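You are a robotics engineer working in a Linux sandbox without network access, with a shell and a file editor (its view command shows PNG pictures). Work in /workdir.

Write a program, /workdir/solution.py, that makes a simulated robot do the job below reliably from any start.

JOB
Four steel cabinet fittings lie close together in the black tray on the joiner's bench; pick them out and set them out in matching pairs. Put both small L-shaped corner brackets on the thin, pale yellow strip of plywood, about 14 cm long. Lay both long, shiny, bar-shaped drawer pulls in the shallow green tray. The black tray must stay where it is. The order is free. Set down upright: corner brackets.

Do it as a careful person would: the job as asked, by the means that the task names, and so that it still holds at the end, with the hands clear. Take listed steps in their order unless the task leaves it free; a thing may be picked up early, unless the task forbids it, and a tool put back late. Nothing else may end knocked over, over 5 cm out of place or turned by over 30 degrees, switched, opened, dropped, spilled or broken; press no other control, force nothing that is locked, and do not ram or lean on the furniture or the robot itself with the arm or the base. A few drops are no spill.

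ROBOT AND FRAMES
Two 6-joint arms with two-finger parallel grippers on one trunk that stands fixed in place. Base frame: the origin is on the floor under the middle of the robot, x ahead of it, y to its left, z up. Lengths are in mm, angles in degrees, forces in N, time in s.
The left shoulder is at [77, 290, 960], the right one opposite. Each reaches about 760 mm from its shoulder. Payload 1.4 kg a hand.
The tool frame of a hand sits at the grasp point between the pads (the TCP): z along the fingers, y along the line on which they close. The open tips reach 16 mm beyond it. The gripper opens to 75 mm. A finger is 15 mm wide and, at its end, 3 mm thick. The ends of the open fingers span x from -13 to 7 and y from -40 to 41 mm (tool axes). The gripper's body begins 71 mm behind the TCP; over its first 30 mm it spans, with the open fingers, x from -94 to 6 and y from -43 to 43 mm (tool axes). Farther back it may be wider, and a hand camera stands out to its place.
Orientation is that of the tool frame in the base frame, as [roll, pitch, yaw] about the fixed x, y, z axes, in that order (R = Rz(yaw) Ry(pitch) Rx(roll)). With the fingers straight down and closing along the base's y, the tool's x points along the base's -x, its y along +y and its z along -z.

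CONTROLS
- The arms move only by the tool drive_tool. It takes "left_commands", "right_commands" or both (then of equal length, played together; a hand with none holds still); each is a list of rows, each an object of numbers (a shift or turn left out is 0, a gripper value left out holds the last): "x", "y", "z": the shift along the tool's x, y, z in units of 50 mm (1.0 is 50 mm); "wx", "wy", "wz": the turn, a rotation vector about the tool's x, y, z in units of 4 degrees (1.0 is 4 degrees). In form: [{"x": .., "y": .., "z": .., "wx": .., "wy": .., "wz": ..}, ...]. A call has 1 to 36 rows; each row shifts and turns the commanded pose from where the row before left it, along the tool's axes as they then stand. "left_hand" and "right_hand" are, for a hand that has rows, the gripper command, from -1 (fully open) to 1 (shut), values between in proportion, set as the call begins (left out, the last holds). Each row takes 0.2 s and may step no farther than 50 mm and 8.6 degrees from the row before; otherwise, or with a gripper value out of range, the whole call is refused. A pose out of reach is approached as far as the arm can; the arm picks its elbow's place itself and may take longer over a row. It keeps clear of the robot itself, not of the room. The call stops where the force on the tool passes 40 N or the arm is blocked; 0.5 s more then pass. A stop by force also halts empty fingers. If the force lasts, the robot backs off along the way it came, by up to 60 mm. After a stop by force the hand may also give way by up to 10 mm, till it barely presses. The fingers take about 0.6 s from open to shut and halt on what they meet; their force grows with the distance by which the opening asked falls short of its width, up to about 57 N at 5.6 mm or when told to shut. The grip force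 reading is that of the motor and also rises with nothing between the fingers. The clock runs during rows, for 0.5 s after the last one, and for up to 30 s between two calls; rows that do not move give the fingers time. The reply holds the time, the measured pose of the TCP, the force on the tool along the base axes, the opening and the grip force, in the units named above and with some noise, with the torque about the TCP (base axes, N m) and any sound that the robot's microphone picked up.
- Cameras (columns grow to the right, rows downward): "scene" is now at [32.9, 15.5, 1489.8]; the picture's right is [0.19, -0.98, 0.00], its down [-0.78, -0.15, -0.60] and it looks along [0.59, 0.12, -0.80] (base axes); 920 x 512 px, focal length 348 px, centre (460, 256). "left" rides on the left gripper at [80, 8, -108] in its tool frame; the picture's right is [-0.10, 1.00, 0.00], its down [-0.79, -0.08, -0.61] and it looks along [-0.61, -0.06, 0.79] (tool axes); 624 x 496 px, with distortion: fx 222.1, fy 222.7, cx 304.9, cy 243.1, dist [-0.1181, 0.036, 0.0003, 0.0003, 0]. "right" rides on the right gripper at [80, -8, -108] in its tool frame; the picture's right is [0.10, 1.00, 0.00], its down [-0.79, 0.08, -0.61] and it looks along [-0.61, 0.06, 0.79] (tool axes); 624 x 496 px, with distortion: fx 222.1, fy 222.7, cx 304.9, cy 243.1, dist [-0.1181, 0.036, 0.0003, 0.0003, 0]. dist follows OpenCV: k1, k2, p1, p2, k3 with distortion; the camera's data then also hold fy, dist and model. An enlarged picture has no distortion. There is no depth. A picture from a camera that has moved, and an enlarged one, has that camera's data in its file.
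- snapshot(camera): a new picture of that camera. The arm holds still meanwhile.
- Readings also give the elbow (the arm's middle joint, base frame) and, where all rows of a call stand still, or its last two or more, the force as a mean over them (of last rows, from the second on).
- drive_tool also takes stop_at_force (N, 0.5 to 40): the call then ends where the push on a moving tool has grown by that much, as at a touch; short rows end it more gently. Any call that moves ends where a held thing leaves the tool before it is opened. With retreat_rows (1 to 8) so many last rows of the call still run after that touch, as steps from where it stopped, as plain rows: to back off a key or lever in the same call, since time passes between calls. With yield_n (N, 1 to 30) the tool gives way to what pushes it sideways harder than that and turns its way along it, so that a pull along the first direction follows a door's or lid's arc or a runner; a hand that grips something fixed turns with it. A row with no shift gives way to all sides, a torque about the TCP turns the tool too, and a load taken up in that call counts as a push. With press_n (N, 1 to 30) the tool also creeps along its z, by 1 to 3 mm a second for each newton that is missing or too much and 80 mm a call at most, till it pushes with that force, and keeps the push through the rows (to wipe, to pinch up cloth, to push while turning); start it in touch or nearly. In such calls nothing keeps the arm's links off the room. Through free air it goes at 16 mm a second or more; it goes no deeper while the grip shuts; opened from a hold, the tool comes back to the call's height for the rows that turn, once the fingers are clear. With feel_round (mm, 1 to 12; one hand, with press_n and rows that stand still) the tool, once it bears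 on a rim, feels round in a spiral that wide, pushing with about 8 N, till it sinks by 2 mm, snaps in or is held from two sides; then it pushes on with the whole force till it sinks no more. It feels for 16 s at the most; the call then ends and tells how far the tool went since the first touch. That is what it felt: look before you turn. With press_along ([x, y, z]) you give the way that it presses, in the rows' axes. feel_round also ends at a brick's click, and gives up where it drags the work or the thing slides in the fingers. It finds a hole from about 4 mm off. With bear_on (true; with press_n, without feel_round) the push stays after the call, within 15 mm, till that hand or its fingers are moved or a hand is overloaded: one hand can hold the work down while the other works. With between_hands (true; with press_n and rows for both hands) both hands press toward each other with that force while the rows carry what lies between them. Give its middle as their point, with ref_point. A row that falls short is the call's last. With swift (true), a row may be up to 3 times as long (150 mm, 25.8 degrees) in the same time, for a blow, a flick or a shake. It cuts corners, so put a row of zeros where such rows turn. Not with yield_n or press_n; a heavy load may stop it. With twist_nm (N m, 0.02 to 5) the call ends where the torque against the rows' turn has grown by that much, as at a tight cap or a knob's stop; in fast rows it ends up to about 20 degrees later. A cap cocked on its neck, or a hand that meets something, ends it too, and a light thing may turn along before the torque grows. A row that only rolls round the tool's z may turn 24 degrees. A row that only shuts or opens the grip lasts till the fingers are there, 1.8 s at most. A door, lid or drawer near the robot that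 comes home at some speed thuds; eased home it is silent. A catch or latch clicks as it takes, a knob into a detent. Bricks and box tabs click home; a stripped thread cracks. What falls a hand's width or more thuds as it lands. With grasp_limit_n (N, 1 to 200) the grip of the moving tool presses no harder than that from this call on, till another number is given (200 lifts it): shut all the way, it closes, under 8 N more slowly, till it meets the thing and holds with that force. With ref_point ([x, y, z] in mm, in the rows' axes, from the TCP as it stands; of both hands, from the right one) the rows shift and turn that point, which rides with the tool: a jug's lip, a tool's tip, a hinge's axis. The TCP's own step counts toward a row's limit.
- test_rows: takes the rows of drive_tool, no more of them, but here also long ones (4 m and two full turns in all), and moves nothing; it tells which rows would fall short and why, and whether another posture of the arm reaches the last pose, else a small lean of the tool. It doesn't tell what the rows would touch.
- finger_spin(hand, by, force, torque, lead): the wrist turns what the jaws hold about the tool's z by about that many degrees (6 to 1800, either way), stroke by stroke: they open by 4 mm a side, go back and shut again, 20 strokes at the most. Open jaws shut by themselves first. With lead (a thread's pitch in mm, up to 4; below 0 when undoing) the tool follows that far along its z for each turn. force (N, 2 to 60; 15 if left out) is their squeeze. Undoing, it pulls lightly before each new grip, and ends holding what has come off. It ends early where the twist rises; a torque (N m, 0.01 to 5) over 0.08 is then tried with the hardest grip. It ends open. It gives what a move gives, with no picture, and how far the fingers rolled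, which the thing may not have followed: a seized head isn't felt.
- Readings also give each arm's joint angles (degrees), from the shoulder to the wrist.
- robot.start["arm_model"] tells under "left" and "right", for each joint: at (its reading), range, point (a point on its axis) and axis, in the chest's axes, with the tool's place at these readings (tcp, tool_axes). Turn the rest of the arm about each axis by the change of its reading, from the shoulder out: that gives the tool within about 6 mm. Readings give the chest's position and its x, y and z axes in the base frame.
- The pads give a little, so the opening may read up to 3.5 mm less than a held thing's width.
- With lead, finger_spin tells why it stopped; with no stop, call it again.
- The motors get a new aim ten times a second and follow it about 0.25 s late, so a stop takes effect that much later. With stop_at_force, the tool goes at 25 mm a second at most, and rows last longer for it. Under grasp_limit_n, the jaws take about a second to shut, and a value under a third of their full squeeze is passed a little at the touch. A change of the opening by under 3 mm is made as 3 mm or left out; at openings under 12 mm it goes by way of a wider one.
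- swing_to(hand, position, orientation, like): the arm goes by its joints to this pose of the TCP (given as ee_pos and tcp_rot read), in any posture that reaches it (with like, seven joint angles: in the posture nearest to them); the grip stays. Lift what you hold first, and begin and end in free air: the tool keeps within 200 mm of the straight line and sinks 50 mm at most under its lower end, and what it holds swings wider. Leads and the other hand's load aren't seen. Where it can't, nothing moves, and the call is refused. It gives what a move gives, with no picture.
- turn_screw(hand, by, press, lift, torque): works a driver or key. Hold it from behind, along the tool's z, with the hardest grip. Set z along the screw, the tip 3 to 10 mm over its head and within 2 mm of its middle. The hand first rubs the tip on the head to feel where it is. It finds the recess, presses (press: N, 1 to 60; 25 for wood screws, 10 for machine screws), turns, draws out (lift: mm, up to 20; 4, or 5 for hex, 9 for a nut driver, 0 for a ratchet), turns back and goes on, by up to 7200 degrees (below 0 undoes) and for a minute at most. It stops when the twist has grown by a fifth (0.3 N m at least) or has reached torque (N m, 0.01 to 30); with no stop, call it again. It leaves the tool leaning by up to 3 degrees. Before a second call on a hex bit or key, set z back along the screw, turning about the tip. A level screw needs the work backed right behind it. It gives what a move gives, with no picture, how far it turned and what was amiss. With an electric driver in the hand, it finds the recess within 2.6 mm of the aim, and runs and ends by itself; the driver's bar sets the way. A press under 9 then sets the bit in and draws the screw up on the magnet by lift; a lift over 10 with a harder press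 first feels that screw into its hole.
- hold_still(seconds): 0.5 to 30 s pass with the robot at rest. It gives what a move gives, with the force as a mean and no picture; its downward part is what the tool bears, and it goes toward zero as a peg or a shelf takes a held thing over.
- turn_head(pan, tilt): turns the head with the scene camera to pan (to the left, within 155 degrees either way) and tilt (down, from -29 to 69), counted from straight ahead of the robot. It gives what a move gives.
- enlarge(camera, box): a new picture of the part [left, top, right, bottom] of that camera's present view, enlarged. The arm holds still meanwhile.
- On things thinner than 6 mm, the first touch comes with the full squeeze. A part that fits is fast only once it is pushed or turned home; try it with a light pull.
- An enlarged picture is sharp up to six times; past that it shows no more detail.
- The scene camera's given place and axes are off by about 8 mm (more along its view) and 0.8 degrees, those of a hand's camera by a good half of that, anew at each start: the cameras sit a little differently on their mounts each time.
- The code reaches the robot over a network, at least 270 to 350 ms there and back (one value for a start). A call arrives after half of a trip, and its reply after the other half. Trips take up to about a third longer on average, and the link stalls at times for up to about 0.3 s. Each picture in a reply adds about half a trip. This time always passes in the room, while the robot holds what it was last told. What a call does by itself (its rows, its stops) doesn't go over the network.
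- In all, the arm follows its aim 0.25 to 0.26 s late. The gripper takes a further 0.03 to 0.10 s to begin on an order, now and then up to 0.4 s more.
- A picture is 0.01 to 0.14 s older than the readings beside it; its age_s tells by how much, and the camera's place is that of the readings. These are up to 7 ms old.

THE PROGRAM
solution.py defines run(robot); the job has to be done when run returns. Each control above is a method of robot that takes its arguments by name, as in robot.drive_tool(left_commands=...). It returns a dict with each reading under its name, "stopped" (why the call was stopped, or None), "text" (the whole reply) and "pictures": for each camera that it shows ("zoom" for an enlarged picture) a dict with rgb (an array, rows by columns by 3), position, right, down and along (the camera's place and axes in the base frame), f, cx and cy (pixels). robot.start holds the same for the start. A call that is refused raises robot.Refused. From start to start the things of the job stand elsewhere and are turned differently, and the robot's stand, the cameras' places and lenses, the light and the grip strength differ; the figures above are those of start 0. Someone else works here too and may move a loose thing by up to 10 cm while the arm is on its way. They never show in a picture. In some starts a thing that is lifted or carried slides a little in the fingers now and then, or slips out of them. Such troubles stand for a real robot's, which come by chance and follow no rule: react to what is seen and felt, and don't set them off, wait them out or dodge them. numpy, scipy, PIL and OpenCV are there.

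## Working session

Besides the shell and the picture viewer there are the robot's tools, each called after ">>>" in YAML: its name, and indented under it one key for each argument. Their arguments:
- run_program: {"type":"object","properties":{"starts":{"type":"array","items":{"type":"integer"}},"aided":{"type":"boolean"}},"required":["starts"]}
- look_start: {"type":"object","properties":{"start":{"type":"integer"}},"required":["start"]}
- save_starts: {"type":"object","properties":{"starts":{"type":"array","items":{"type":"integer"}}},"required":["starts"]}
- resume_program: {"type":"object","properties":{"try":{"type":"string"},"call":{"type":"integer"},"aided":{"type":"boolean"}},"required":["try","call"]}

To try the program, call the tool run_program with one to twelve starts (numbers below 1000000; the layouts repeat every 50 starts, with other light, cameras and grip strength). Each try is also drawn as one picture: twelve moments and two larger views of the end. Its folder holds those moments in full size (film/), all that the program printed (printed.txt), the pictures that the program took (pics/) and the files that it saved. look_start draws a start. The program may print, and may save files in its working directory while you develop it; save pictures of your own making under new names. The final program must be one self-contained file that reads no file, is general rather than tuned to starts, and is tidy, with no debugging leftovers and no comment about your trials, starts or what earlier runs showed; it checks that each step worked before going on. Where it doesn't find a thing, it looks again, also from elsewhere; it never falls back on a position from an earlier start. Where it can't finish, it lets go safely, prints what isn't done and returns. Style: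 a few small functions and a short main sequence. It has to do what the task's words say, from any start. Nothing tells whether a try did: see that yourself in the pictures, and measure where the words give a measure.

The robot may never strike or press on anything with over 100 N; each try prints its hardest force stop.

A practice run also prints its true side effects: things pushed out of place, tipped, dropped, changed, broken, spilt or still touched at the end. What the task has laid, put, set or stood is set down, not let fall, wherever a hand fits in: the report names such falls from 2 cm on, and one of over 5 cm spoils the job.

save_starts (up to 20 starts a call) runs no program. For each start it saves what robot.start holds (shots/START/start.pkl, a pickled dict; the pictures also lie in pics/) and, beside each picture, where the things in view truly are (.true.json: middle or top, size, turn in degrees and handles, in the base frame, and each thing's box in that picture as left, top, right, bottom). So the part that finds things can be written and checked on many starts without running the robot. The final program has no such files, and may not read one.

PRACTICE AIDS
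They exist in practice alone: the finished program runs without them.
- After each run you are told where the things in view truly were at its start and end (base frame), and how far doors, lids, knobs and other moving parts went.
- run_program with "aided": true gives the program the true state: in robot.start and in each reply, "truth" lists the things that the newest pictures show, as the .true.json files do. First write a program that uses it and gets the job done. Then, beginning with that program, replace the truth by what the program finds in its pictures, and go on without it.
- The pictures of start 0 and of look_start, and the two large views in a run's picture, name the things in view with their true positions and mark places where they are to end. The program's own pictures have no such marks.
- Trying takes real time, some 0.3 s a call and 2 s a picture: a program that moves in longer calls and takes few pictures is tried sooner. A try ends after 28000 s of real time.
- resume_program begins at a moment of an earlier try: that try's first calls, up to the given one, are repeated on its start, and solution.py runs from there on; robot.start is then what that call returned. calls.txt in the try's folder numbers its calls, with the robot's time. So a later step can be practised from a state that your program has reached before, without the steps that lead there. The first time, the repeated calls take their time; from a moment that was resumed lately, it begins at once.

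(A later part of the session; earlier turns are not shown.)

```bash
cd /workdir && ls && ls runs | tail -30 && wc -l src/* && cat src/b_arm.py
```

```text
dev
pics
runs
shots
solution.py
src
src_v1
start0
008_start10
009_start10
010_start0
010_start17
010_start26
010_start29
010_start3
010_start36
010_start5
010_start8
011_start106
011_start107
011_start109
011_start112
011_start113
011_start119
011_start126
011_start136
011_start137
011_start139
011_start143
011_start149
012_start155536
012_start264109
012_start348820
012_start481213
012_start570031
012_start617702
012_start733439
012_start902743
  422 src/a_vision.py
  287 src/b_arm.py
  182 src/c_main.py
  891 total
from a_vision import *  # DEV


# ---------------------------------------------------------------- arms

DOWN = np.diag([-1., 1., -1.])
PARKED = {'left': frame((300, 400, 1000), DOWN), 'right': frame((300, -400, 1000), DOWN)}
GRIPPER_IN_PICTURE = np.array([(260, 200), (350, 200), (520, 496), (90, 496)])
LEAST_ELBOW = 28  # the arm is at full stretch not far below this
MOST_ROLL = 95
PLAY = 2.0  # how far the arm trails its command when it turns from sinking to rising


def raised(pose, height):
    return frame(height * Z) @ pose


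def rows_between(start, goal, pace):
    """Rows for drive_tool along the straight way, at most pace mm each, and one to settle."""
    step = np.linalg.inv(start) @ goal
    shift, rotvec = step[:3, 3], Rotation.from_matrix(step[:3, :3]).as_rotvec(degrees=True)
    n = min(int(max(np.linalg.norm(shift) / pace, np.linalg.norm(rotvec) * 5 / pace)) + 1, 34)
    return [dict(zip(('x', 'y', 'z', 'wx', 'wy', 'wz'),
                     [*(shift @ turn(rotvec * i / n) / n / 50).tolist(), *(rotvec / n / 4).tolist()]))
            for i in range(n)] + [{}]


class Arm:
    """One arm, commanded in the frame of the map. Its readings are corrected by looking."""

    def __init__(self, robot, side):
        self.robot, self.side, self.reply = robot, side, robot.start
        self.fix = np.eye(4)  # from the tool as it is read to the tool as it is
        self.mount = np.linalg.inv(self.reading) @ View(robot.start['pictures'][side]).camera
        self.lens = self.mount  # the hand camera's true mount, once it is measured
        self.load = None  # the fitting held, and the tool's pose in its frame

    @property
    def reading(self):
        axes = Rotation.from_euler('xyz', self.reply[self.side + '_tcp_rot'], degrees=True)
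        return frame(self.reply[self.side + '_ee_pos'], axes.as_matrix())

    @property
    def pose(self):
        return self.reading @ self.fix

    @property
    def opening(self):
        return self.reply[self.side + '_grip_width']

    def postures(self, poses):
        """The six joint angles for each of the poses, and by how much they fall short of it."""
        model = self.robot.start['arm_model'][self.side]
        chest = frame(self.reply['chest position'], np.transpose(self.reply['chest axes']))
        goals = np.linalg.inv(chest) @ poses @ np.linalg.inv(self.fix)
        at, axis, point, limits = (np.delete(model[key], 2, 0) for key in ('at', 'axis', 'point', 'range'))
        low, high = limits[:, 0] + 5, limits[:, 1] - 5
        low[2], low[5], high[5] = LEAST_ELBOW, -MOST_ROLL, MOST_ROLL
        angles = np.tile([15., 45, 60, 50, 90, 0], (len(poses), 1))
        for _ in range(20):
            axes, origin, joints = np.eye(3), np.zeros((len(poses), 3)), []
            for j in range(6):
                a, o = axes @ axis[j] + 0 * origin, axes @ point[j] + origin
                swing = turn(a * (angles[:, j] - at[j])[:, None])
                axes, origin = swing @ axes, np.einsum('nij,nj->ni', swing, origin - o) + o
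                joints.append((a, o))
            tcp, tool = axes @ model['tcp'] + origin, np.transpose(model['tool_axes'])
            twist = Rotation.from_matrix(goals[:, :3, :3] @ (axes @ tool).transpose(0, 2, 1))
            miss = np.c_[goals[:, :3, 3] - tcp, 200 * twist.as_rotvec()]
            slope = np.stack([np.c_[np.cross(a, tcp - o), 200 * a] for a, o in joints], 1)
            step = np.linalg.solve(slope @ slope.transpose(0, 2, 1) + 50 * np.eye(6), slope @ miss[..., None])
            angles = (angles + np.degrees(step[..., 0]).clip(-20, 20)).clip(low, high)
        return angles, np.linalg.norm(miss, axis=1)

    def command(self, rows, **options):
        try:
            self.reply = self.robot.drive_tool(**{self.side + '_commands': rows}, **options)
        except self.robot.Refused as refusal:
            raise Setback(f'a move was refused: {refusal}') from refusal
        return self.reply['stopped']

    def drive(self, pose, pace=35, **options):
        """One straight move; tells why it was stopped, if it was."""
        return self.command(rows_between(self.reading, pose @ np.linalg.inv(self.fix), pace), **options)

    def move(self, pose, pace=35, within=(25, 25, 25)):
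        """Goes to the pose, and makes up for friction till the tool is that near (x, y, z)."""
        for _ in range(6):
            stopped = self.drive(pose, pace)
            if stopped:
                raise Setback(f'the {self.side} arm was stopped: {stopped}')
            miss = abs(self.pose - pose)[:3]
            if (miss[:, 3] < within).all():
                break
        if (miss[:, 3] - within).max() > 6 or miss[:, :3].max() > .2:
            raise Setback(f'the {self.side} arm did not get where it was sent')

    def take_up(self, angle):
        """Raises the command about the shoulder, within the joints' play: the tool hardly moves."""
        pivot = 60 * Z + self.reply['chest position'] + self.robot.start['arm_model'][self.side]['point'][1]
        axis = np.cross(self.pose[:3, 3] - pivot, Z)
        self.drive(frame(pivot, turn(angle * axis / np.linalg.norm(axis))) @ frame(-pivot) @ self.pose, 12)

    def lower(self, pose):
        """Goes straight down to the pose, or till it bears on something; gives the height left."""
        for _ in range(8):
            before, left = self.pose, (self.pose - pose)[2, 3]
            goal = raised(pose, max(left - 16, 0)) if left > 7 else raised(before, -left - 1)
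            self.drive(goal, 6, stop_at_force=18)
            push = self.reply[self.side + '_contact_force'][2]
            if push > 5:
                self.drive(raised(self.pose, min(2 * (push - 3), 15)), 8)
            if push > 4.5 or push > 2.3 and (before - self.pose)[2, 3] < min(left / 2, 4):
                break
            if (self.pose - pose)[2, 3] < 1.5:
                break
        self.take_up(PLAY * .4)
        return (self.pose - pose)[2, 3]

    def lift(self, height):
        """Rises straight up, in small steps at first."""
        start = self.pose
        self.take_up(PLAY * .6)
        for share in (.15, .4):
            self.move(raised(start, height * share), 8)
        self.move(raised(start, height), 10, within=(25, 25, 6))

    def park(self):
        """Rises and moves out of the head camera's way."""
        if abs(self.reading - PARKED[self.side])[:3, 3].max() > 30:
            if self.pose[2, 3] < BENCH + 70:
                self.lift(BENCH + 95 - self.pose[2, 3])
            self.fix = np.eye(4)
            if self.pose[2, 3] < BENCH + 150:
                self.move(raised(self.pose, 30) @ frame(-30 * Z))
            self.move(PARKED[self.side])

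    def grip(self, opening):
        self.command([{}] * 5, **{self.side + '_hand': float(1 - opening / 37.5)})

    def measure_lens(self):
        """Finds the hand camera's true mount from where it sees the open fingers.

        The fingers stay dark in every picture, while each part of the ground is bright in some.
        """
        self.grip(75)
        pictures = []
        for share in (.35, .65, 1):
            self.move(frame(PARKED[self.side][:3, 3] * (1, share, 1), DOWN))
            pictures.append(self.robot.enlarge(camera=self.side, box=[210, 160, 400, 310])['pictures']['zoom'])
        view = View({**pictures[0], 'rgb': np.max([picture['rgb'] for picture in pictures], 0)})
        view.camera, fingers = self.mount, [Thing('fingers', np.zeros(4))]
        find_camera(view, fingers, (5, .15), view.eye)
        share = refine(view, fingers, (0, 0), (5, .15), view.eye)[1][0]
        share > .7 or print('lens', share.round(2), (view.eye - self.mount[:3, 3]).round(1))  # DEV
        if share > .6:
            self.lens = frame(view.eye, self.mount[:3, :3])

    def look(self, things, focus):
        """Corrects the readings by the hand camera; gives the share found of each thing's edges."""
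        view = View(self.robot.snapshot(camera=self.side)['pictures'][self.side], GRIPPER_IN_PICTURE)
        pivot, fits = self.pose[:3, 3], []
        trust = np.array([np.hypot(*(thing.pose[:2] - focus[:2])) / 120 + .4 for thing in things])
        weight = [(thing.kind in COLOUR) + .3 for thing in things] / trust
        for searches in ((), ((4, 1),), ((8, 2), (4, 1)), ((13, 3), (5, 1.5))):
            view.camera = self.pose @ self.lens
            for slack in searches:
                find_camera(view, things, slack, pivot)
            shares = refine(view, things, np.outer(trust, (1, .4)), (4, 1.5), pivot)[1]
            fits.append((shares, view.camera))
        shares, camera = max(fits, key=lambda fit: fit[0] @ weight)
        FITS[:] = fits  # DEV
        self.fix = np.linalg.inv(self.reading) @ camera @ np.linalg.inv(self.lens)
        return shares
FITS = []  # DEV


# ---------------------------------------------------------------- planning

GOAL = {'bracket': 'strip', 'pull': 'green'}
THICKNESS = {'bracket': 3, 'pull': 11}
ROCK = {'bracket': 14, 'pull': 7}
CARRY_HEIGHT = BENCH + 62  # of the lowest point of fingers and load; clears the black tray

Grasp = namedtuple('Grasp', 'cost pick hold opening')


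def hand_points(opening):
    """Points on the outside of the fingers, the gripper's body and its camera (tool axes)."""
    z = np.arange(16, -56, -4.)
    flank = opening / 2 + np.interp(z, (-55, -22, -8, 16), (22, 11, 6.3, 2.7))
    fingers = [np.c_[x + 0 * z, side * y + 0 * z, z] for side in (-1, 1)
               for x, y in ((7, flank), (7, opening / 2), (z - 20, opening / 2 + 3))]
    rest = [*product((6, 30), (-43, 0, 43), (-101,)), *product((6,), (-43, 0, 43), (-71,)),
            *product((50, 70, 92), (-20, 0, 20), (-96, -120))]
    return np.vstack([*fingers, rest])


def clearance(poses, points, things):
    """For each pose, how near the points that ride on it come to the things."""
    world = points @ poses[:, :3, :3].transpose(0, 2, 1) + poses[:, None, :3, 3]
    least = np.where(points[:, 2] < -60, world[..., 2] - BENCH - 8, 99).min(1)
    for thing in things:
        local = to_local(thing.pose, world)
        for low, high in BOXES[thing.kind] if thing.kind != 'strip' else ():
            gap = np.linalg.norm(np.maximum(np.maximum(low - local, local - high), 0), axis=2)
            least = np.minimum(least, gap.min(1))
    return least


def frame_of(pose):
    return frame(pose[:3], turn(pose[3] * Z))


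def pinches(kind):
    """Ways to pinch a fitting: cost, the tool as it takes it, and the tool as it holds it.

    The tool tilts forward along the pinched part. To reach farther it may also lean across a
    bracket, which then swings into line with the pads.
    """
    tilts, leans, spots = {'bracket': (range(15, 46, 5), range(-24, 25, 4), ((0, 21), (5, 21), (5, 26))),
                           'pull': (range(10, 47, 4), (0,), ((-3, .5), (-12, .5), (-21, .5)))}[kind]
    for flip, tilt, lean, (rank, (along, height)) in product((0, 180), tilts, leans, enumerate(spots)):
        low_corner = frame((along, 0, height), turn(-tilt * Y) @ DOWN)
        hold = frame(axes=turn(flip * Z)) @ low_corner @ frame((-7, 0, -16))
        swing = frame(33 * Z, turn(lean * X)) @ frame(-33 * Z)
        yield abs(tilt - 27) / 8 + abs(lean) / 4 + rank, swing @ hold, hold


def resting_places(kind, things):
    """Free poses for a fitting on its holder, each with a cost."""
    holder = next(thing for thing in things if thing.kind == GOAL[kind])
    if kind == 'bracket':
        spots = [(1.5 * (yaw % 180 == 0) + abs(abs(x) - 33) / 4,
                  (x, 0, 8) - 18.5 * turn(yaw * Z) @ Y, yaw)
                 for x, yaw in product((-46, -33, -16, 0, 16, 33, 46), range(0, 360, 90))]
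    else:
        spots = [(abs(x) / 6 + (y < -30), turn(yaw * Z) @ (x, y, 4), yaw)
                 for x, y, yaw in product((-10, 0, 10), (-31, -27, 16), (0, 180))]
    corners = np.array([p for box in BOXES[kind] for p in product(*np.linspace(*box, 4).T)])
    others = [thing for thing in things if thing.kind in GOAL]
    for cost, point, yaw in spots:
        pose = np.r_[to_world(holder.pose, point), holder.pose[3] + yaw]
        room = clearance(frame_of(pose)[None], corners, others)[0]
        yield cost + max(6 - room, 0) if room > 1.5 else np.inf, pose


def stretch(arm, poses):
    """What it costs the arm to reach each pose and the air above it; inf where it cannot."""
    angles, short = arm.postures(raised(poses, 60))
    cost = np.maximum(45 - angles[:, 2], 0) / 6 + (angles[:, 5] / 60) ** 2 + short
    return np.where(short < 20, cost, np.inf)


def squeeze(room):
    """What it costs to have so little room to spare; inf where there is none."""
    return np.where(room > .5, np.maximum(10 - room, 0) ** 2 / 10, np.inf)


def best_places(arm, kind, holds, places, things, chosen=None):
    """For each hold, the cost of the best place to set the fitting down, and the tool's pose there.

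    For a little more reach the tool may tilt farther, so that the fitting lands on one end.
    """
    rise = BOXES[kind][0, 1, 0] * np.sin(np.radians(ROCK[kind]))
    rocked = np.array([frame(rise * Z, turn(-ROCK[kind] * hold[:3, 1])) @ hold for hold in holds])
    costs, poses = map(np.array, zip(*[(cost + extra, frame_of(pose) @ tools) for cost, pose in places
                                       for extra, tools in ((0, holds), (3, rocked))]))
    flat, hand = poses.reshape(-1, 4, 4), hand_points(THICKNESS[kind] + 10)
    costs = costs[:, None] + (stretch(arm, flat) + squeeze(clearance(flat, hand, things))).reshape(len(costs), -1)
    if chosen is not None:
        costs += 5 * (abs(poses - chosen).max((2, 3)) > .1)
    return costs.min(0), poses[costs.argmin(0), range(len(holds))]


def best_grasp(arm, fitting, things):
    """The arm's best way to take the fitting so that it can also set it down."""
    others = [thing for thing in things if thing is not fitting]
    costs, picks, holds = map(np.array, zip(*pinches(fitting.kind)))
    picks, openings = frame_of(fitting.pose) @ picks, THICKNESS[fitting.kind] + np.arange(10, 29, 2)
    room = np.transpose([clearance(picks, hand_points(opening), things) for opening in openings])
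    costs = costs + stretch(arm, picks) + squeeze(room.max(1))
    if np.isfinite(costs).any():
        unique, index = np.unique(holds, axis=0, return_inverse=True)
        costs += best_places(arm, fitting.kind, unique, resting_places(fitting.kind, others), others)[0][index.ravel()]
    best = costs.argmin()
    return Grasp(costs[best], picks[best], holds[best], openings[room[best].argmax()])
```

```bash
cd /workdir && cat src/c_main.py
```

```text
from b_arm import *  # DEV


# ---------------------------------------------------------------- survey

HEAD_POSES = ((0, 54), (-12, 58), (12, 50))
LEAST_SHARE = {'black': .45, 'green': .5, 'strip': .56}  # of a holder's edges, if it is in place


def head_view(robot, overview, middle, half):
    """An enlarged picture of an area of the bench, through the overview's camera."""
    uv = overview.pixels(np.array(list(product(*np.transpose([middle - half, middle + half]),
                                               (BENCH, BENCH + 45)))))
    box = np.r_[uv.min(0).clip(0), np.minimum(uv.max(0), overview.rgb.shape[1::-1])]
    view = View(robot.enlarge(camera='scene', box=box.astype(int).tolist())['pictures']['zoom'])
    view.camera = overview.camera
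    return view


def survey(robot, arms, pan, tilt):
    """Parks the arms and maps the holders and the fittings."""
    wanted, holders, fittings = ['pull', 'pull', 'bracket', 'bracket'], [], []
    for arm in arms:
        arm.park()
        if arm.load:
            wanted.remove(arm.load[0].kind)
    robot.turn_head(pan=pan, tilt=tilt)
    overview = View(robot.snapshot(camera='scene')['pictures']['scene'])
    low, high = np.reshape(WORK_AREA, (2, 2))
    wide = head_view(robot, overview, (low + high) / 2, (high - low) / 2)
    for kind in ('green', 'black', 'strip'):
        holders, shares = refine(wide, holders + [find_holder(wide, kind, holders)], (30, 5), (14, .8), wide.eye)
        if shares[-1] < .5:
            raise Setback(f'the {kind} holder is not in sight')
    overview.camera = wide.camera
    for i in (0, 2, 1, None):
        if i is not None:
            view = head_view(robot, overview, holders[i].pose[:2], 95)
            holder = holders[i] = refine(view, holders, (2, 1), (4, .2), view.eye)[0][i]
        elif wanted:
            holder = Thing('bench', holders[1].pose * (1, 1, 1, 0) - (10, 80, 0, 0))
            view = head_view(robot, overview, holder.pose[:2], ROOM['bench'])
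        for fitting in find_fittings(view, holder, fittings, wanted):
            wanted.remove(fitting.kind)
            fittings.append(fitting)
    return holders + fittings


def holder_of(fitting, things):
    """The kind of holder that the fitting's middle lies on, if any."""
    middle = to_world(fitting.pose, BOXES[fitting.kind].mean((0, 1)))
    for thing in things:
        if thing.kind in COLOUR and (abs(to_local(thing.pose, middle)) < BOXES[thing.kind].max((0, 1)))[:2].all():
            return thing.kind


# ---------------------------------------------------------------- steps

def above(pose, load, height):
    """The pose raised till the lowest of these points of the tool is at that height."""
    return raised(pose, height - (load @ pose[2, :3] + pose[2, 3]).min())


def check_sight(arm, things, fitting):
    """Looks at the fitting's place; its holder, or any if it has none, must be where it was."""
    shares, holder = arm.look(things, fitting.pose), holder_of(fitting, things)
    if not any(share > LEAST_SHARE[thing.kind] for thing, share in zip(things[:3], shares)
               if holder in (thing.kind, None)):
        raise Setback(f'the {holder or "nearest"} holder is not where it was')


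def check_grip(arm):
    kind = arm.load[0].kind
    if arm.opening < THICKNESS[kind] * .4:
        arm.load = None
        raise Setback(f'the {kind} has slipped out')


def pick_up(arm, fitting, things):
    """Takes the fitting and lifts it clear."""
    tips, grasp = hand_points(0)[:1], best_grasp(arm, fitting, things)
    if grasp.cost == np.inf:
        raise Setback(f'there is no way to take and place the {fitting.kind}')
    arm.move(above(grasp.pick, tips, CARRY_HEIGHT + 40) @ frame(-40 * Z))
    arm.move(above(grasp.pick, tips, CARRY_HEIGHT + 15) @ frame(-10 * Z), within=(6, 6, 10))
    check_sight(arm, things, fitting)
    grasp = min(best_grasp(arm, fitting, things), grasp._replace(cost=99), key=lambda grasp: grasp.cost)
    arm.grip(grasp.opening)
    arm.move(above(grasp.pick, tips, CARRY_HEIGHT), 15, within=(3, 3, 6))
    check_sight(arm, things, fitting)
    arm.move(above(grasp.pick, tips, CARRY_HEIGHT - 8), 10, within=(2, 2, 6))
    left = arm.lower(grasp.pick)
    note('down', arm, grasp.pick, False)  # DEV
    if left > 9:
        raise Setback(f'the fingers met something above the {fitting.kind}')
    arm.grip(0)
    note('shut', arm, grasp.pick, False)  # DEV
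    if not .4 * THICKNESS[fitting.kind] < arm.opening < THICKNESS[fitting.kind] + 2.5:
        arm.grip(grasp.opening)
        raise Setback(f'the fingers did not close on the {fitting.kind}')
    offset = to_local(fitting.pose, arm.pose[:3, 3]) - to_local(fitting.pose, grasp.pick[:3, 3])
    arm.load = fitting, frame(offset * (1, 0, 1)) @ grasp.hold
    arm.lift(CARRY_HEIGHT - fitting.pose[2])
    note('lifted', arm, grasp.pick)  # DEV
    check_grip(arm)


def set_down(arm, things, places):
    """Carries the load to the best of the places, lowers it till it rests, and lets go."""
    (kind, _), hold = arm.load
    load, pose = (corners(kind).reshape(-1, 3) - hold[:3, 3]) @ hold[:3, :3], None
    for height, within in ((BENCH + 67, (8, 8, 10)), (BENCH + 45, (3, 3, 6))):
        (cost,), (pose,) = best_places(arm, kind, hold[None], places, things, pose)
        if cost == np.inf:
            raise Setback(f'there is no place for the {kind}')
        arm.move(above(pose, load, max(height, CARRY_HEIGHT)), 25, within=(8, 8, 10))
        if height < CARRY_HEIGHT:
            arm.move(above(pose, load, height), 15, within)
        check_grip(arm)
        rest = pose @ np.linalg.inv(hold)
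        check_sight(arm, things, Thing(kind, np.r_[rest[:3, 3], np.degrees(np.arctan2(*rest[1::-1, 0]))]))
    arm.move(raised(pose, 30), 10, within=(2, 2, 6))
    left = arm.lower(pose)
    note('placed', arm, pose, False)  # DEV
    check_grip(arm)
    if left > 20 or abs(arm.pose - pose)[:2, 3].max() > 12:
        raise Setback(f'the {kind} did not come down on its place')
    arm.grip(THICKNESS[kind] + 11)
    arm.load = None
    note('opened', arm, pose, False)  # DEV
    arm.lift(CARRY_HEIGHT - rest[2, 3])


def misplaced(things):
    return [t for t in things if t.kind in GOAL and holder_of(t, things) != GOAL[t.kind]]


def unfinished(things):
    """In words, what is not yet seen in its place."""
    seen = [t.kind for t in things if t.kind in GOAL and holder_of(t, things) == GOAL[t.kind]]
    return [f'{2 - seen.count(kind)} {kind}(s)' for kind in GOAL if seen.count(kind) < 2]


def move_one(arms, things, tried):
    """Puts the fitting in hand, or else the easiest one that has been tried least, in its place."""
    def effort(job):
        arm, fitting = job
        again = sum(arm is other and np.allclose(fitting.pose[:2], pose[:2], atol=15) for other, pose in tried)
        return best_grasp(arm, fitting, things).cost + 8 * again

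    arm = next((arm for arm in arms if arm.load), None)
    if not arm:
        if not misplaced(things):
            raise Setback('not all fittings are in sight')
        arm, fitting = min(product(arms, misplaced(things)), key=effort)
        print(arm.side[0], fitting.kind, len(things) - 3, end='; ')  # DEV
        tried.append((arm, fitting.pose))
        pick_up(arm, fitting, things)
        things = [t for t in things if t is not fitting]
    set_down(arm, things, list(resting_places(arm.load[0].kind, things)))


def run(robot):
    arms, things, tried, setbacks = [Arm(robot, side) for side in PARKED], [], [], 0
    for arm in arms:
        arm.measure_lens()
    while setbacks < 7 and len(tried) < 14:
        try:
            things = survey(robot, arms, *HEAD_POSES[setbacks % len(HEAD_POSES)])
            if not unfinished(things):
                print('done')  # DEV
                return
            move_one(arms, things, tried)
        except Setback as setback:
            print(f'Setback: {setback}.')
            setbacks += 1
    for arm in arms:
        with suppress(Setback):
            if arm.load:
                set_down(arm, things, [(0, arm.load[0].pose)])
            arm.park()
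    print('Not in place:', ' and '.join(unfinished(things)))
```

```bash
cd /workdir && cat src/a_vision.py
```

```text
"""Sorts the fittings out of the black tray: brackets onto the strip, pulls into the green tray.

The head camera maps the bench by fitting models of the things to enlarged pictures. The same
fit, on a hand camera's picture, tells where that hand truly is. Units: mm and degrees.
"""
from collections import namedtuple
from contextlib import suppress
from functools import cached_property
from itertools import product

import cv2
import numpy as np
from scipy.spatial.transform import Rotation

BENCH = 800.0
WORK_AREA = (260, -360, 820, 360)  # x and y from, x and y to
DARK, GREEN, YELLOW, PALE = range(4)
X, Y, Z = np.eye(3)
RANDOM = np.random.default_rng(0)

Thing = namedtuple('Thing', 'kind pose')  # pose: x, y, z of its underside, yaw


def tray_walls(height):
    return [((-88, -58, 0), (-81, 58, height)), ((81, -58, 0), (88, 58, height)),
            ((-88, -58, 0), (88, -51, height)), ((-88, 51, 0), (88, 58, height))]


# Each thing as boxes. A fitting's first box runs along x and is where it is pinched.
BOXES = {kind: np.array(boxes, float) for kind, boxes in {
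    'black': tray_walls(45),
    'green': tray_walls(30),
    'strip': [((-70, -25, 0), (70, 25, 8))],
    'bracket': [((-16, -1.5, 0), (16, 1.5, 40)), ((-16, 1.5, 0), (16, 38.5, 3))],
    'pull': [((-60, -5.5, 0), (60, 5.5, 10.3)), ((-49, 5.5, 0), (-40, 28.5, 9.4)),
             ((40, 5.5, 0), (49, 28.5, 9.4))],
}.items()}
COLOUR = {'black': DARK, 'green': GREEN, 'strip': YELLOW}
FLOOR = {'black': 4, 'green': 4, 'strip': 8, 'bench': 0}
ROOM = {'black': (85, 55), 'green': (85, 55), 'strip': (80, 40), 'bench': (210, 260)}  # half sizes
LEAST_AREA = {'pull': 800, 'bracket': 180}  # of bright steel that must show
# Outline of one open finger as the hand camera sees it: from, to, outward (tool axes).
FINGER_OUTLINE = [((7, 37.5, 16), (-4, 37.5, 16), Z), ((-4, 37.5, 16), (-19, 37.5, -1), Z - X),
                  ((7.5, 40.2, 15), (7.5, 43.8, -8), Y), ((7.5, 37.5, 16), (7.5, 40, 16), Z)]


class Setback(Exception):
    """A step did not work out."""


# ---------------------------------------------------------------- geometry

def turn(rotvec):
    return Rotation.from_rotvec(rotvec, degrees=True).as_matrix()


def frame(position=(0, 0, 0), axes=np.eye(3)):
    return np.block([[axes, np.reshape(position, (3, 1))], [np.zeros(3), 1]])


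def to_world(pose, points):
    c, s = np.cos(np.radians(pose[..., 3])), np.sin(np.radians(pose[..., 3]))
    x, y, z = np.moveaxis(points, -1, 0)
    return np.stack([pose[..., 0] + c * x - s * y, pose[..., 1] + s * x + c * y,
                     pose[..., 2] + z], -1)


def to_local(pose, points):
    return (points - pose[:3]) @ turn(pose[3] * Z)


def displaced(points, steps, pivot):
    """The points under each step, which is a shift and a turn about the pivot."""
    return (points - pivot) @ turn(steps[:, 3:6]).transpose(0, 2, 1) + pivot + steps[:, None, :3]


def hidden(points, eye, thing, margin=-.2):
    """Which points the thing hides from the eye."""
    start = to_local(thing.pose, eye)
    ray = to_local(thing.pose, points)[:, None, None] - start + 1e-9
    hits = (BOXES[thing.kind] + [[-margin], [margin]] - start) / ray
    enter, leave = hits.min(2).max(2), hits.max(2).min(2)
    return ((enter < leave) & (enter < 1) & (leave > 0)).any(1)


# ---------------------------------------------------------------- edge models

def top_faces(kind):
    """Middle and half size of a fitting's upward faces; a pull's rods are six-sided."""
    for low, high in BOXES[kind]:
        half = (high - low) / 2 * (X + Y)
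        yield high - half, np.where((kind == 'pull') & (half < 6), half / 2, half)


def outline(kind, eye):
    """The edges that the eye sees: from, to, a colour, and the way in which that colour fades."""
    if kind == 'fingers':
        for (a, b, out), side in product(FINGER_OUTLINE, (X + Y + Z, X - Y + Z)):
            yield a * side, b * side, DARK, out * side
    elif kind in COLOUR:
        for out in (X, -X, Y, -Y):
            size = np.array([70, 25, 0] if kind == 'strip' else [85, 55, 0])
            half, along = abs(size @ out), (size - 5) * (X + Y - abs(out))
            for offset, z, colour, sign in side_edges(kind, eye @ out - half, eye[2]):
                middle = out * (half + offset) + z * Z
                yield middle - along, middle + along, colour, sign * out
            for corner in (out * half + along * size / (size - 5), out * half - along * size / (size - 5)):
                side = np.sign(corner) - out
                if kind != 'strip' and (eye - corner) @ side > 20 and (eye - corner) @ out < 0:
                    yield corner + 2 * Z, corner + (BOXES[kind][0, 1, 2] - 12) * Z, COLOUR[kind], out
    else:
        for (middle, half), out in product(top_faces(kind), (X, -X, Y, -Y)):
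            along = X + Y - abs(out)
            if half @ along > 6:
                yield middle + half * (out - along), middle + half * (out + along), PALE, out


def side_edges(kind, ahead, height):
    """Edges along one side of a holder, as offset, height, colour and sign, for an eye so placed."""
    top = BOXES[kind][0, 1, 2]
    profile = np.array([(-.3, 0), (-.3, top - .7), (-1, top)] if kind == 'strip' else
                       [(-.3, 0), (3.2, top - 8), (3.2, top - 1.3), (1.6, top)])
    slope = (profile[:, 0] - ahead) / np.maximum(height - profile[:, 1], 1)
    if kind == 'strip' and ahead > height / 5:
        yield -.3, 5.5, DARK, -1
    else:
        yield *profile[slope.argmax()], COLOUR[kind], 1
    if kind != 'strip' and ahead < -15:
        yield -4.3, top - .5, DARK, 1
    if kind == 'black' and ahead > -15:
        yield -3.6, top, DARK, 1


def edge_points(thing, eye, others=(), spacing=6):
    """Rows of point, unit step across the edge (both in the thing's axes), and colour."""
    rows, near = [], to_local(thing.pose, eye)
    for a, b, colour, out in outline(thing.kind, near):
        n = int(np.linalg.norm(b - a) / spacing * (4 if thing.kind == 'fingers' else 1)) + 1
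        across = np.cross(b - a, a - near)
        across *= np.sign(across @ out) / np.linalg.norm(across)
        rows += [[*(a + (b - a) * (i + .5) / n), *across, colour] for i in range(n)]
    rows = np.reshape(rows, (-1, 7))
    for other in others:
        if other is not thing or thing.kind == 'bracket':
            rows = rows[~hidden(to_world(thing.pose, rows[:, :3]), eye, other)]
    return rows


# ---------------------------------------------------------------- pictures

class View:
    """A picture with its camera, and a map for each colour by which edges are told."""

    def __init__(self, picture, blind=None):
        self.camera = frame(picture['position'], Rotation.from_matrix(
            np.c_[picture['right'], picture['down'], picture['along']]).as_matrix())
        self.focal = np.array([picture['f'], picture.get('fy', picture['f'])])
        self.centre = np.array([picture['cx'], picture['cy']])
        self.dist = picture.get('dist', (0, 0))
        self.rgb = cv2.GaussianBlur(picture['rgb'].astype(np.float32), (0, 0), .8)
        r, g, b = np.log(self.rgb + 25).transpose(2, 0, 1)
        yellow = (self.rgb[..., :2].min(2) - self.rgb[..., 2]) / np.percentile(self.rgb[..., 1], 80)
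        self.maps = np.dstack([-g, 1.5 * np.minimum(g - (r + b) / 2, .3), 2 * yellow, b]).astype(np.float32)
        if blind is not None:
            cv2.fillConvexPoly(self.maps, blind, (np.nan,) * 4)

    @cached_property
    def distances(self):
        """For each colour and each of 16 directions of fading, the distance to the nearest such edge."""
        stack = []
        for values in self.maps.transpose(2, 0, 1):
            du, dv = (np.nan_to_num(cv2.Sobel(values, -1, *d)) * -125 for d in ((1, 0), (0, 1)))
            edge = cv2.Canny(du.astype(np.int16), dv.astype(np.int16), 25, 45, L2gradient=True) > 0
            way = np.arctan2(dv, du) * 8 / np.pi
            for k in range(16):
                free = ~(edge & (abs((way - k + 8) % 16 - 8) < 1))
                distance = cv2.distanceTransform(free.astype(np.uint8), cv2.DIST_L2, 5)
                stack.append(np.pad((np.minimum(distance, 63.75) * 4).astype(np.uint8)[1:-1, 1:-1], 1,
                                    constant_values=255))
        return np.array(stack)

    @property
    def eye(self):
        return self.camera[:3, 3]

    def pixels(self, points):
        d = (points - self.eye) @ self.camera[:3, :3]
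        flat = d[..., :2] / np.maximum(d[..., 2:], 1)
        r2 = (flat ** 2).sum(-1, keepdims=True)
        return flat * (1 + self.dist[0] * r2 + self.dist[1] * r2 ** 2) * self.focal + self.centre

    def read(self, uv, colour):
        """The maps' values at these pixels; nan outside the picture."""
        values = cv2.remap(self.maps, uv.astype(np.float32), None, cv2.INTER_LINEAR,
                           borderValue=(np.nan,) * 4)
        return np.take_along_axis(values, (colour + 0 * uv[..., 0]).astype(int)[..., None], 2)[..., 0]

    def agreement(self, points, beyond, colour, grain):
        """For each set of edge points, how many lie within about grain (mm) of a like edge."""
        uv = self.pixels(points)
        du, dv = np.moveaxis(self.pixels(beyond) - uv, -1, 0)
        layer = colour.astype(int) * 16 + np.round(np.arctan2(dv, du) * 8 / np.pi).astype(int) % 16
        u, v = np.moveaxis(uv.round().clip(0, np.subtract(self.maps.shape[1::-1], 1)).astype(int), -1, 0)
        distance = self.distances[layer, v, u]
        return ((distance < 255) / (1 + (distance / 4 / grain) ** 2 / (du ** 2 + dv ** 2 + 1e-6))).sum(1)

    def edges(self, uv, normal, colour, reach):
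        """How far along each normal the colour falls off most steeply, and a weight for that."""
        way = np.arange(-reach - 1.5, reach + 2, .5)
        values = self.read(uv[:, None] + way[:, None] * normal[:, None], colour[:, None])
        fall = np.nan_to_num(sum(values[:, i:i - 6] - values[:, i + 4:][:, :len(way) - 6]
                                 for i in range(3)) / 3)
        best = np.argmax(fall * (1 - .4 * (way[3:-3] / reach) ** 2), 1)
        inner = np.clip(best, 1, fall.shape[1] - 2)
        a, b, c = (fall[np.arange(len(uv)), inner + d] for d in (-1, 0, 1))
        offset = way[inner + 3] + np.clip((a - c) / np.minimum(a - 2 * b + c, -1e-6), -2, 2) / 4
        return offset, np.minimum(b / .12, 1) * (b > .04) * (best == inner)


def in_batches(score, guesses, grain):
    return np.hstack([score(guesses[i:i + 5000], grain) for i in range(0, len(guesses), 5000)])


def evolve(score, guesses, jitter, grains, size=500):
    """Breeds the best guesses while the score looks ever more closely; gives the winner."""
    for grain in grains:
        best = guesses[np.argsort(-in_batches(score, guesses, grain))[:size // 10]]
        a, b, c = RANDOM.choice(best, (3, size))
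        guesses = np.vstack([best, a + (b - c) / 2 + RANDOM.normal(size=a.shape) * jitter * grain])
    return best[0]


def refine(view, things, slack, camera_slack, pivot):
    """Draws the things' edges onto the picture's by moving the things and the view's camera.

    Slacks are the expected errors, as (mm, degrees); the camera turns about the pivot.
    Gives the things, and for each the share of its edges that was found.
    """
    models = [edge_points(thing, view.eye, things) for thing in things]
    rows, owner = np.vstack(models), np.repeat(range(len(things)), [len(m) for m in models])
    poses = np.array([thing.pose for thing in things], float)
    slack = np.broadcast_to(slack, (len(things), 2))
    scale = np.r_[np.repeat(camera_slack, 3), (slack[:, [0, 0, 0, 1]] * [1, 1, 0, 1]).ravel()]
    x = np.zeros(len(scale))
    probes = np.eye(len(x) + 1, len(x), -1) / 1000

    def project(xs, points):
        steps = xs * scale
        moved = poses + steps[:, 6:].reshape(len(xs), -1, 4)
        return view.pixels(displaced(to_world(moved[:, owner], points), steps, pivot))

    for reach in (5, 4, 3, 2, 2):
        uv = project(x[None], rows[:, :3])[0]
        normal = project(x[None], rows[:, :3] + rows[:, 3:6])[0] - uv
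        normal /= np.linalg.norm(normal, axis=1)[:, None] + 1e-9
        offset, weight = view.edges(uv, normal, rows[:, 6], reach)
        for _ in range(3):
            miss = ((project(x + probes, rows[:, :3]) - uv) * normal).sum(-1) - offset
            slope = (miss[1:] - miss[0]) * 1000
            pull = slope * weight / ((reach / 3) ** 2 + miss[0] ** 2) / 2
            x -= np.linalg.solve(pull @ slope.T + np.eye(len(x)), pull @ miss[0] + x)
    in_view = np.isfinite(view.read(uv[None], DARK)[0])
    found = np.bincount(owner, weight * np.exp(-(miss[0] / 1.5) ** 2), len(things))
    step = x * scale
    shift_camera(view, step, pivot)
    return ([Thing(t.kind, pose) for t, pose in zip(things, poses + step[6:].reshape(-1, 4))],
            found / np.maximum(np.bincount(owner, in_view, len(things)), 20))


def shift_camera(view, step, pivot):
    """Moves the camera so that it sees the world as displaced by the step."""
    world = frame(pivot + step[:3], turn(step[3:6])) @ frame(-pivot)
    view.camera = np.linalg.inv(world) @ view.camera


def find_camera(view, things, slack, pivot):
    """Moves the view's camera, by about the slack (mm, degrees), till the things lie right."""
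    parts = [(thing.pose, edge_points(thing, view.eye, things, 12)) for thing in things]
    points, beyond = (np.vstack([to_world(pose, rows[:, :3] + d * rows[:, 3:6]) for pose, rows in parts])
                      for d in (0, 1))
    colour, spread = np.hstack([rows[:, 6] for _, rows in parts]), np.repeat(slack, 3)

    def score(steps, grain):
        moved = (displaced(p, steps, pivot) for p in (points, beyond))
        return view.agreement(*moved, colour, grain) - ((steps / spread) ** 2).sum(1) / 2

    step = evolve(score, RANDOM.normal(size=(3000, 6)) * spread, spread / slack[0] / 5,
                  np.geomspace(slack[0] / 2, 1, 16))
    shift_camera(view, step, pivot)


def grid(area, step, turns):
    return np.stack(np.meshgrid(np.arange(area[0], area[2], step), np.arange(area[1], area[3], step),
                                BENCH, turns), -1).reshape(-1, 4)


def peaks(scores, poses, apart, count):
    """The best few of the poses, each well apart from those before it."""
    for _ in range(count):
        best = poses[scores.argmax()]
        yield best
        scores[(np.hypot(*(poses - best)[:, :2].T) < apart)
               & (np.cos(np.radians(poses[:, 3] - best[3])) > .8)] = -np.inf


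def find_holder(view, kind, known=()):
    """The likeliest pose of a tray or of the strip in the work area, clear of the known ones."""
    rows = edge_points(Thing(kind, np.zeros(4)), 1e5 * Z, spacing=30)

    def rough(poses, grain):
        points, beyond = (to_world(poses[:, None], rows[:, :3] + d * rows[:, 3:6]) for d in (0, 1))
        outer = abs(rows[:, :2] / BOXES[kind].max((0, 1))[:2]).max(1) > .96
        facing = outer & (((view.eye - points) * (beyond - points)).sum(-1) > 60)
        points[facing, 2] = beyond[facing, 2] = BENCH
        return view.agreement(points, beyond, rows[:, 6], grain)

    def polished(pose):
        edges = edge_points(Thing(kind, pose), view.eye, known, 12)

        def score(poses, grain):
            sides = (to_world(poses[:, None], edges[:, :3] + d * edges[:, 3:6]) for d in (0, 1))
            return view.agreement(*sides, edges[:, 6], grain)

        pose = evolve(score, pose + RANDOM.normal(size=(1000, 4)) * [7, 7, 0, 5],
                      np.array([.3, .3, 0, .2]), (4, 3, 2.5, 2, 2))
        return score(pose[None], 2)[0], Thing(kind, pose)

    poses = grid(WORK_AREA, 12, np.arange(-90, 90, 10))
    for other in known:
        poses = poses[np.hypot(*(poses - other.pose)[:, :2].T) > 70]
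    return max(map(polished, peaks(in_batches(rough, poses, 7), poses, 28, 4)), key=lambda found: found[0])[1]


def corners(kind):
    return np.array([list(product(*box.T)) for box in BOXES[kind]])


def silhouette(view, pose, points):
    hull = cv2.convexHull(view.pixels(to_world(pose, points)).astype(np.int32))
    return cv2.fillConvexPoly(np.zeros(view.rgb.shape[:2], np.uint8), hull, 1) > 0


def sheen(view, holder):
    """For each pixel, how much it looks like steel that faces upward; 0 where a tray hides it."""
    rgb = view.rgb / np.percentile(view.rgb[::4, ::4], 80, (0, 1))
    pale = 3 * rgb[..., 2] - 2 * rgb[..., :2].max(2)
    evidence = np.clip((pale - 1.1) * 5, -.7, 1.5) * (holder.kind in ('strip', 'bench'))
    if holder.kind != 'bench':
        x, y, z = BOXES[holder.kind].max((0, 1)) - ((2, 2, 0) if holder.kind == 'strip' else (8, 8, 0))
        mouth = silhouette(view, holder.pose, np.array(list(product((-x, x), (-y, y), (z,)))))
        floor = np.percentile(pale[mouth], 50 if holder.kind == 'strip' else 70)
        evidence[mouth] = np.clip((pale[mouth] - max(.7, floor + .2)) * 3, -1, 1.5)
    return evidence.astype(np.float32)


def blotted(view, evidence, fittings):
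    """The evidence, made to speak against anything else where these fittings are."""
    rest = evidence.copy()
    for fitting in fittings:
        for box in corners(fitting.kind):
            rest[silhouette(view, fitting.pose, box + 1.5 * np.sign(box - box.mean(0)))] = -.4
    return rest


def candidates(view, evidence, kind, holder):
    """The likeliest fittings of that kind on the holder, each with the area that speaks for it."""
    maps = evidence, cv2.dilate(evidence, np.ones((9, 9)))

    def scorer(pose, spacing):
        points = []
        for middle, half in top_faces(kind):
            counts = (2 * half[:2] // spacing + 1).astype(int)
            points += [(*(middle + half * (u, v, 0)), 4 * half[0] * half[1] / counts.prod())
                       for u, v in product(*((2 * np.arange(n) + 1) / n - 1 for n in counts))]
        points = np.array(points)
        points = points[~hidden(to_world(pose, points[:, :3]), view.eye, Thing(kind, pose))]

        def score(poses, grain):
            uv = view.pixels(to_world(poses[:, None], points[:, :3])).astype(np.float32)
            return cv2.remap(maps[grain > 2], uv, None, cv2.INTER_LINEAR) @ points[:, 3]
        return score

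    def polished(pose):
        for scatter, grains in ((3, (3, 2, 2)), (1, (1, .7, .5))):
            pose = evolve(scorer(pose, 2), pose + RANDOM.normal(size=(200, 4)) * scatter * (1, 1, 0, 1.5),
                          np.array([.3, .3, 0, .3]), grains, 200)
        return scorer(pose, 2)(pose[None], 1)[0], Thing(kind, pose)

    poses, scores, (x, y) = [], [], ROOM[holder.kind]
    for yaw in np.arange(0, 360, 10):
        local = grid((-x, -y, x, y), 4, yaw)
        reach = abs(to_world(local[:, None], corners(kind).reshape(-1, 3))[..., :2])
        local = local[(reach < (x, y)).all((1, 2))]
        if len(local):
            poses.append(np.c_[to_world(holder.pose, local[:, :3] * (X + Y) + FLOOR[holder.kind] * Z),
                               local[:, 3] + holder.pose[3]])
            scores.append(scorer(poses[-1].mean(0), 4)(poses[-1], 3))
    return list(map(polished, peaks(np.hstack(scores), np.vstack(poses), 10, 10)))


def explain(view, evidence, holder, kinds):
    """The fittings of these kinds that together explain most of the evidence, and that area."""
    if not kinds:
        return 0, []
    found = candidates(view, evidence, kinds[0], holder)
    most = max(area for area, _ in found)
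    if most < LEAST_AREA[kinds[0]] * (.5 if holder.kind == 'black' else 1):
        REST.append((holder.kind, kinds[0], most))  # DEV
        return explain(view, evidence, holder, [kind for kind in kinds if kind != kinds[0]])
    options = []
    for area, fitting in found:
        if area >= most * (.9 if kinds.count('pull') == 2 else 1):
            more, others = explain(view, blotted(view, evidence, [fitting]), holder, kinds[1:])
            options.append((area + more, [fitting] + others))
            SCORES[id(fitting)] = area, fitting  # DEV
    return max(options, key=lambda option: option[0])


def find_fittings(view, holder, known, kinds):
    """Those fittings of these kinds that lie on the holder, besides the known ones."""
    return explain(view, blotted(view, sheen(view, holder), known), holder, kinds)[1]
SCORES, REST = {}, []  # DEV
```

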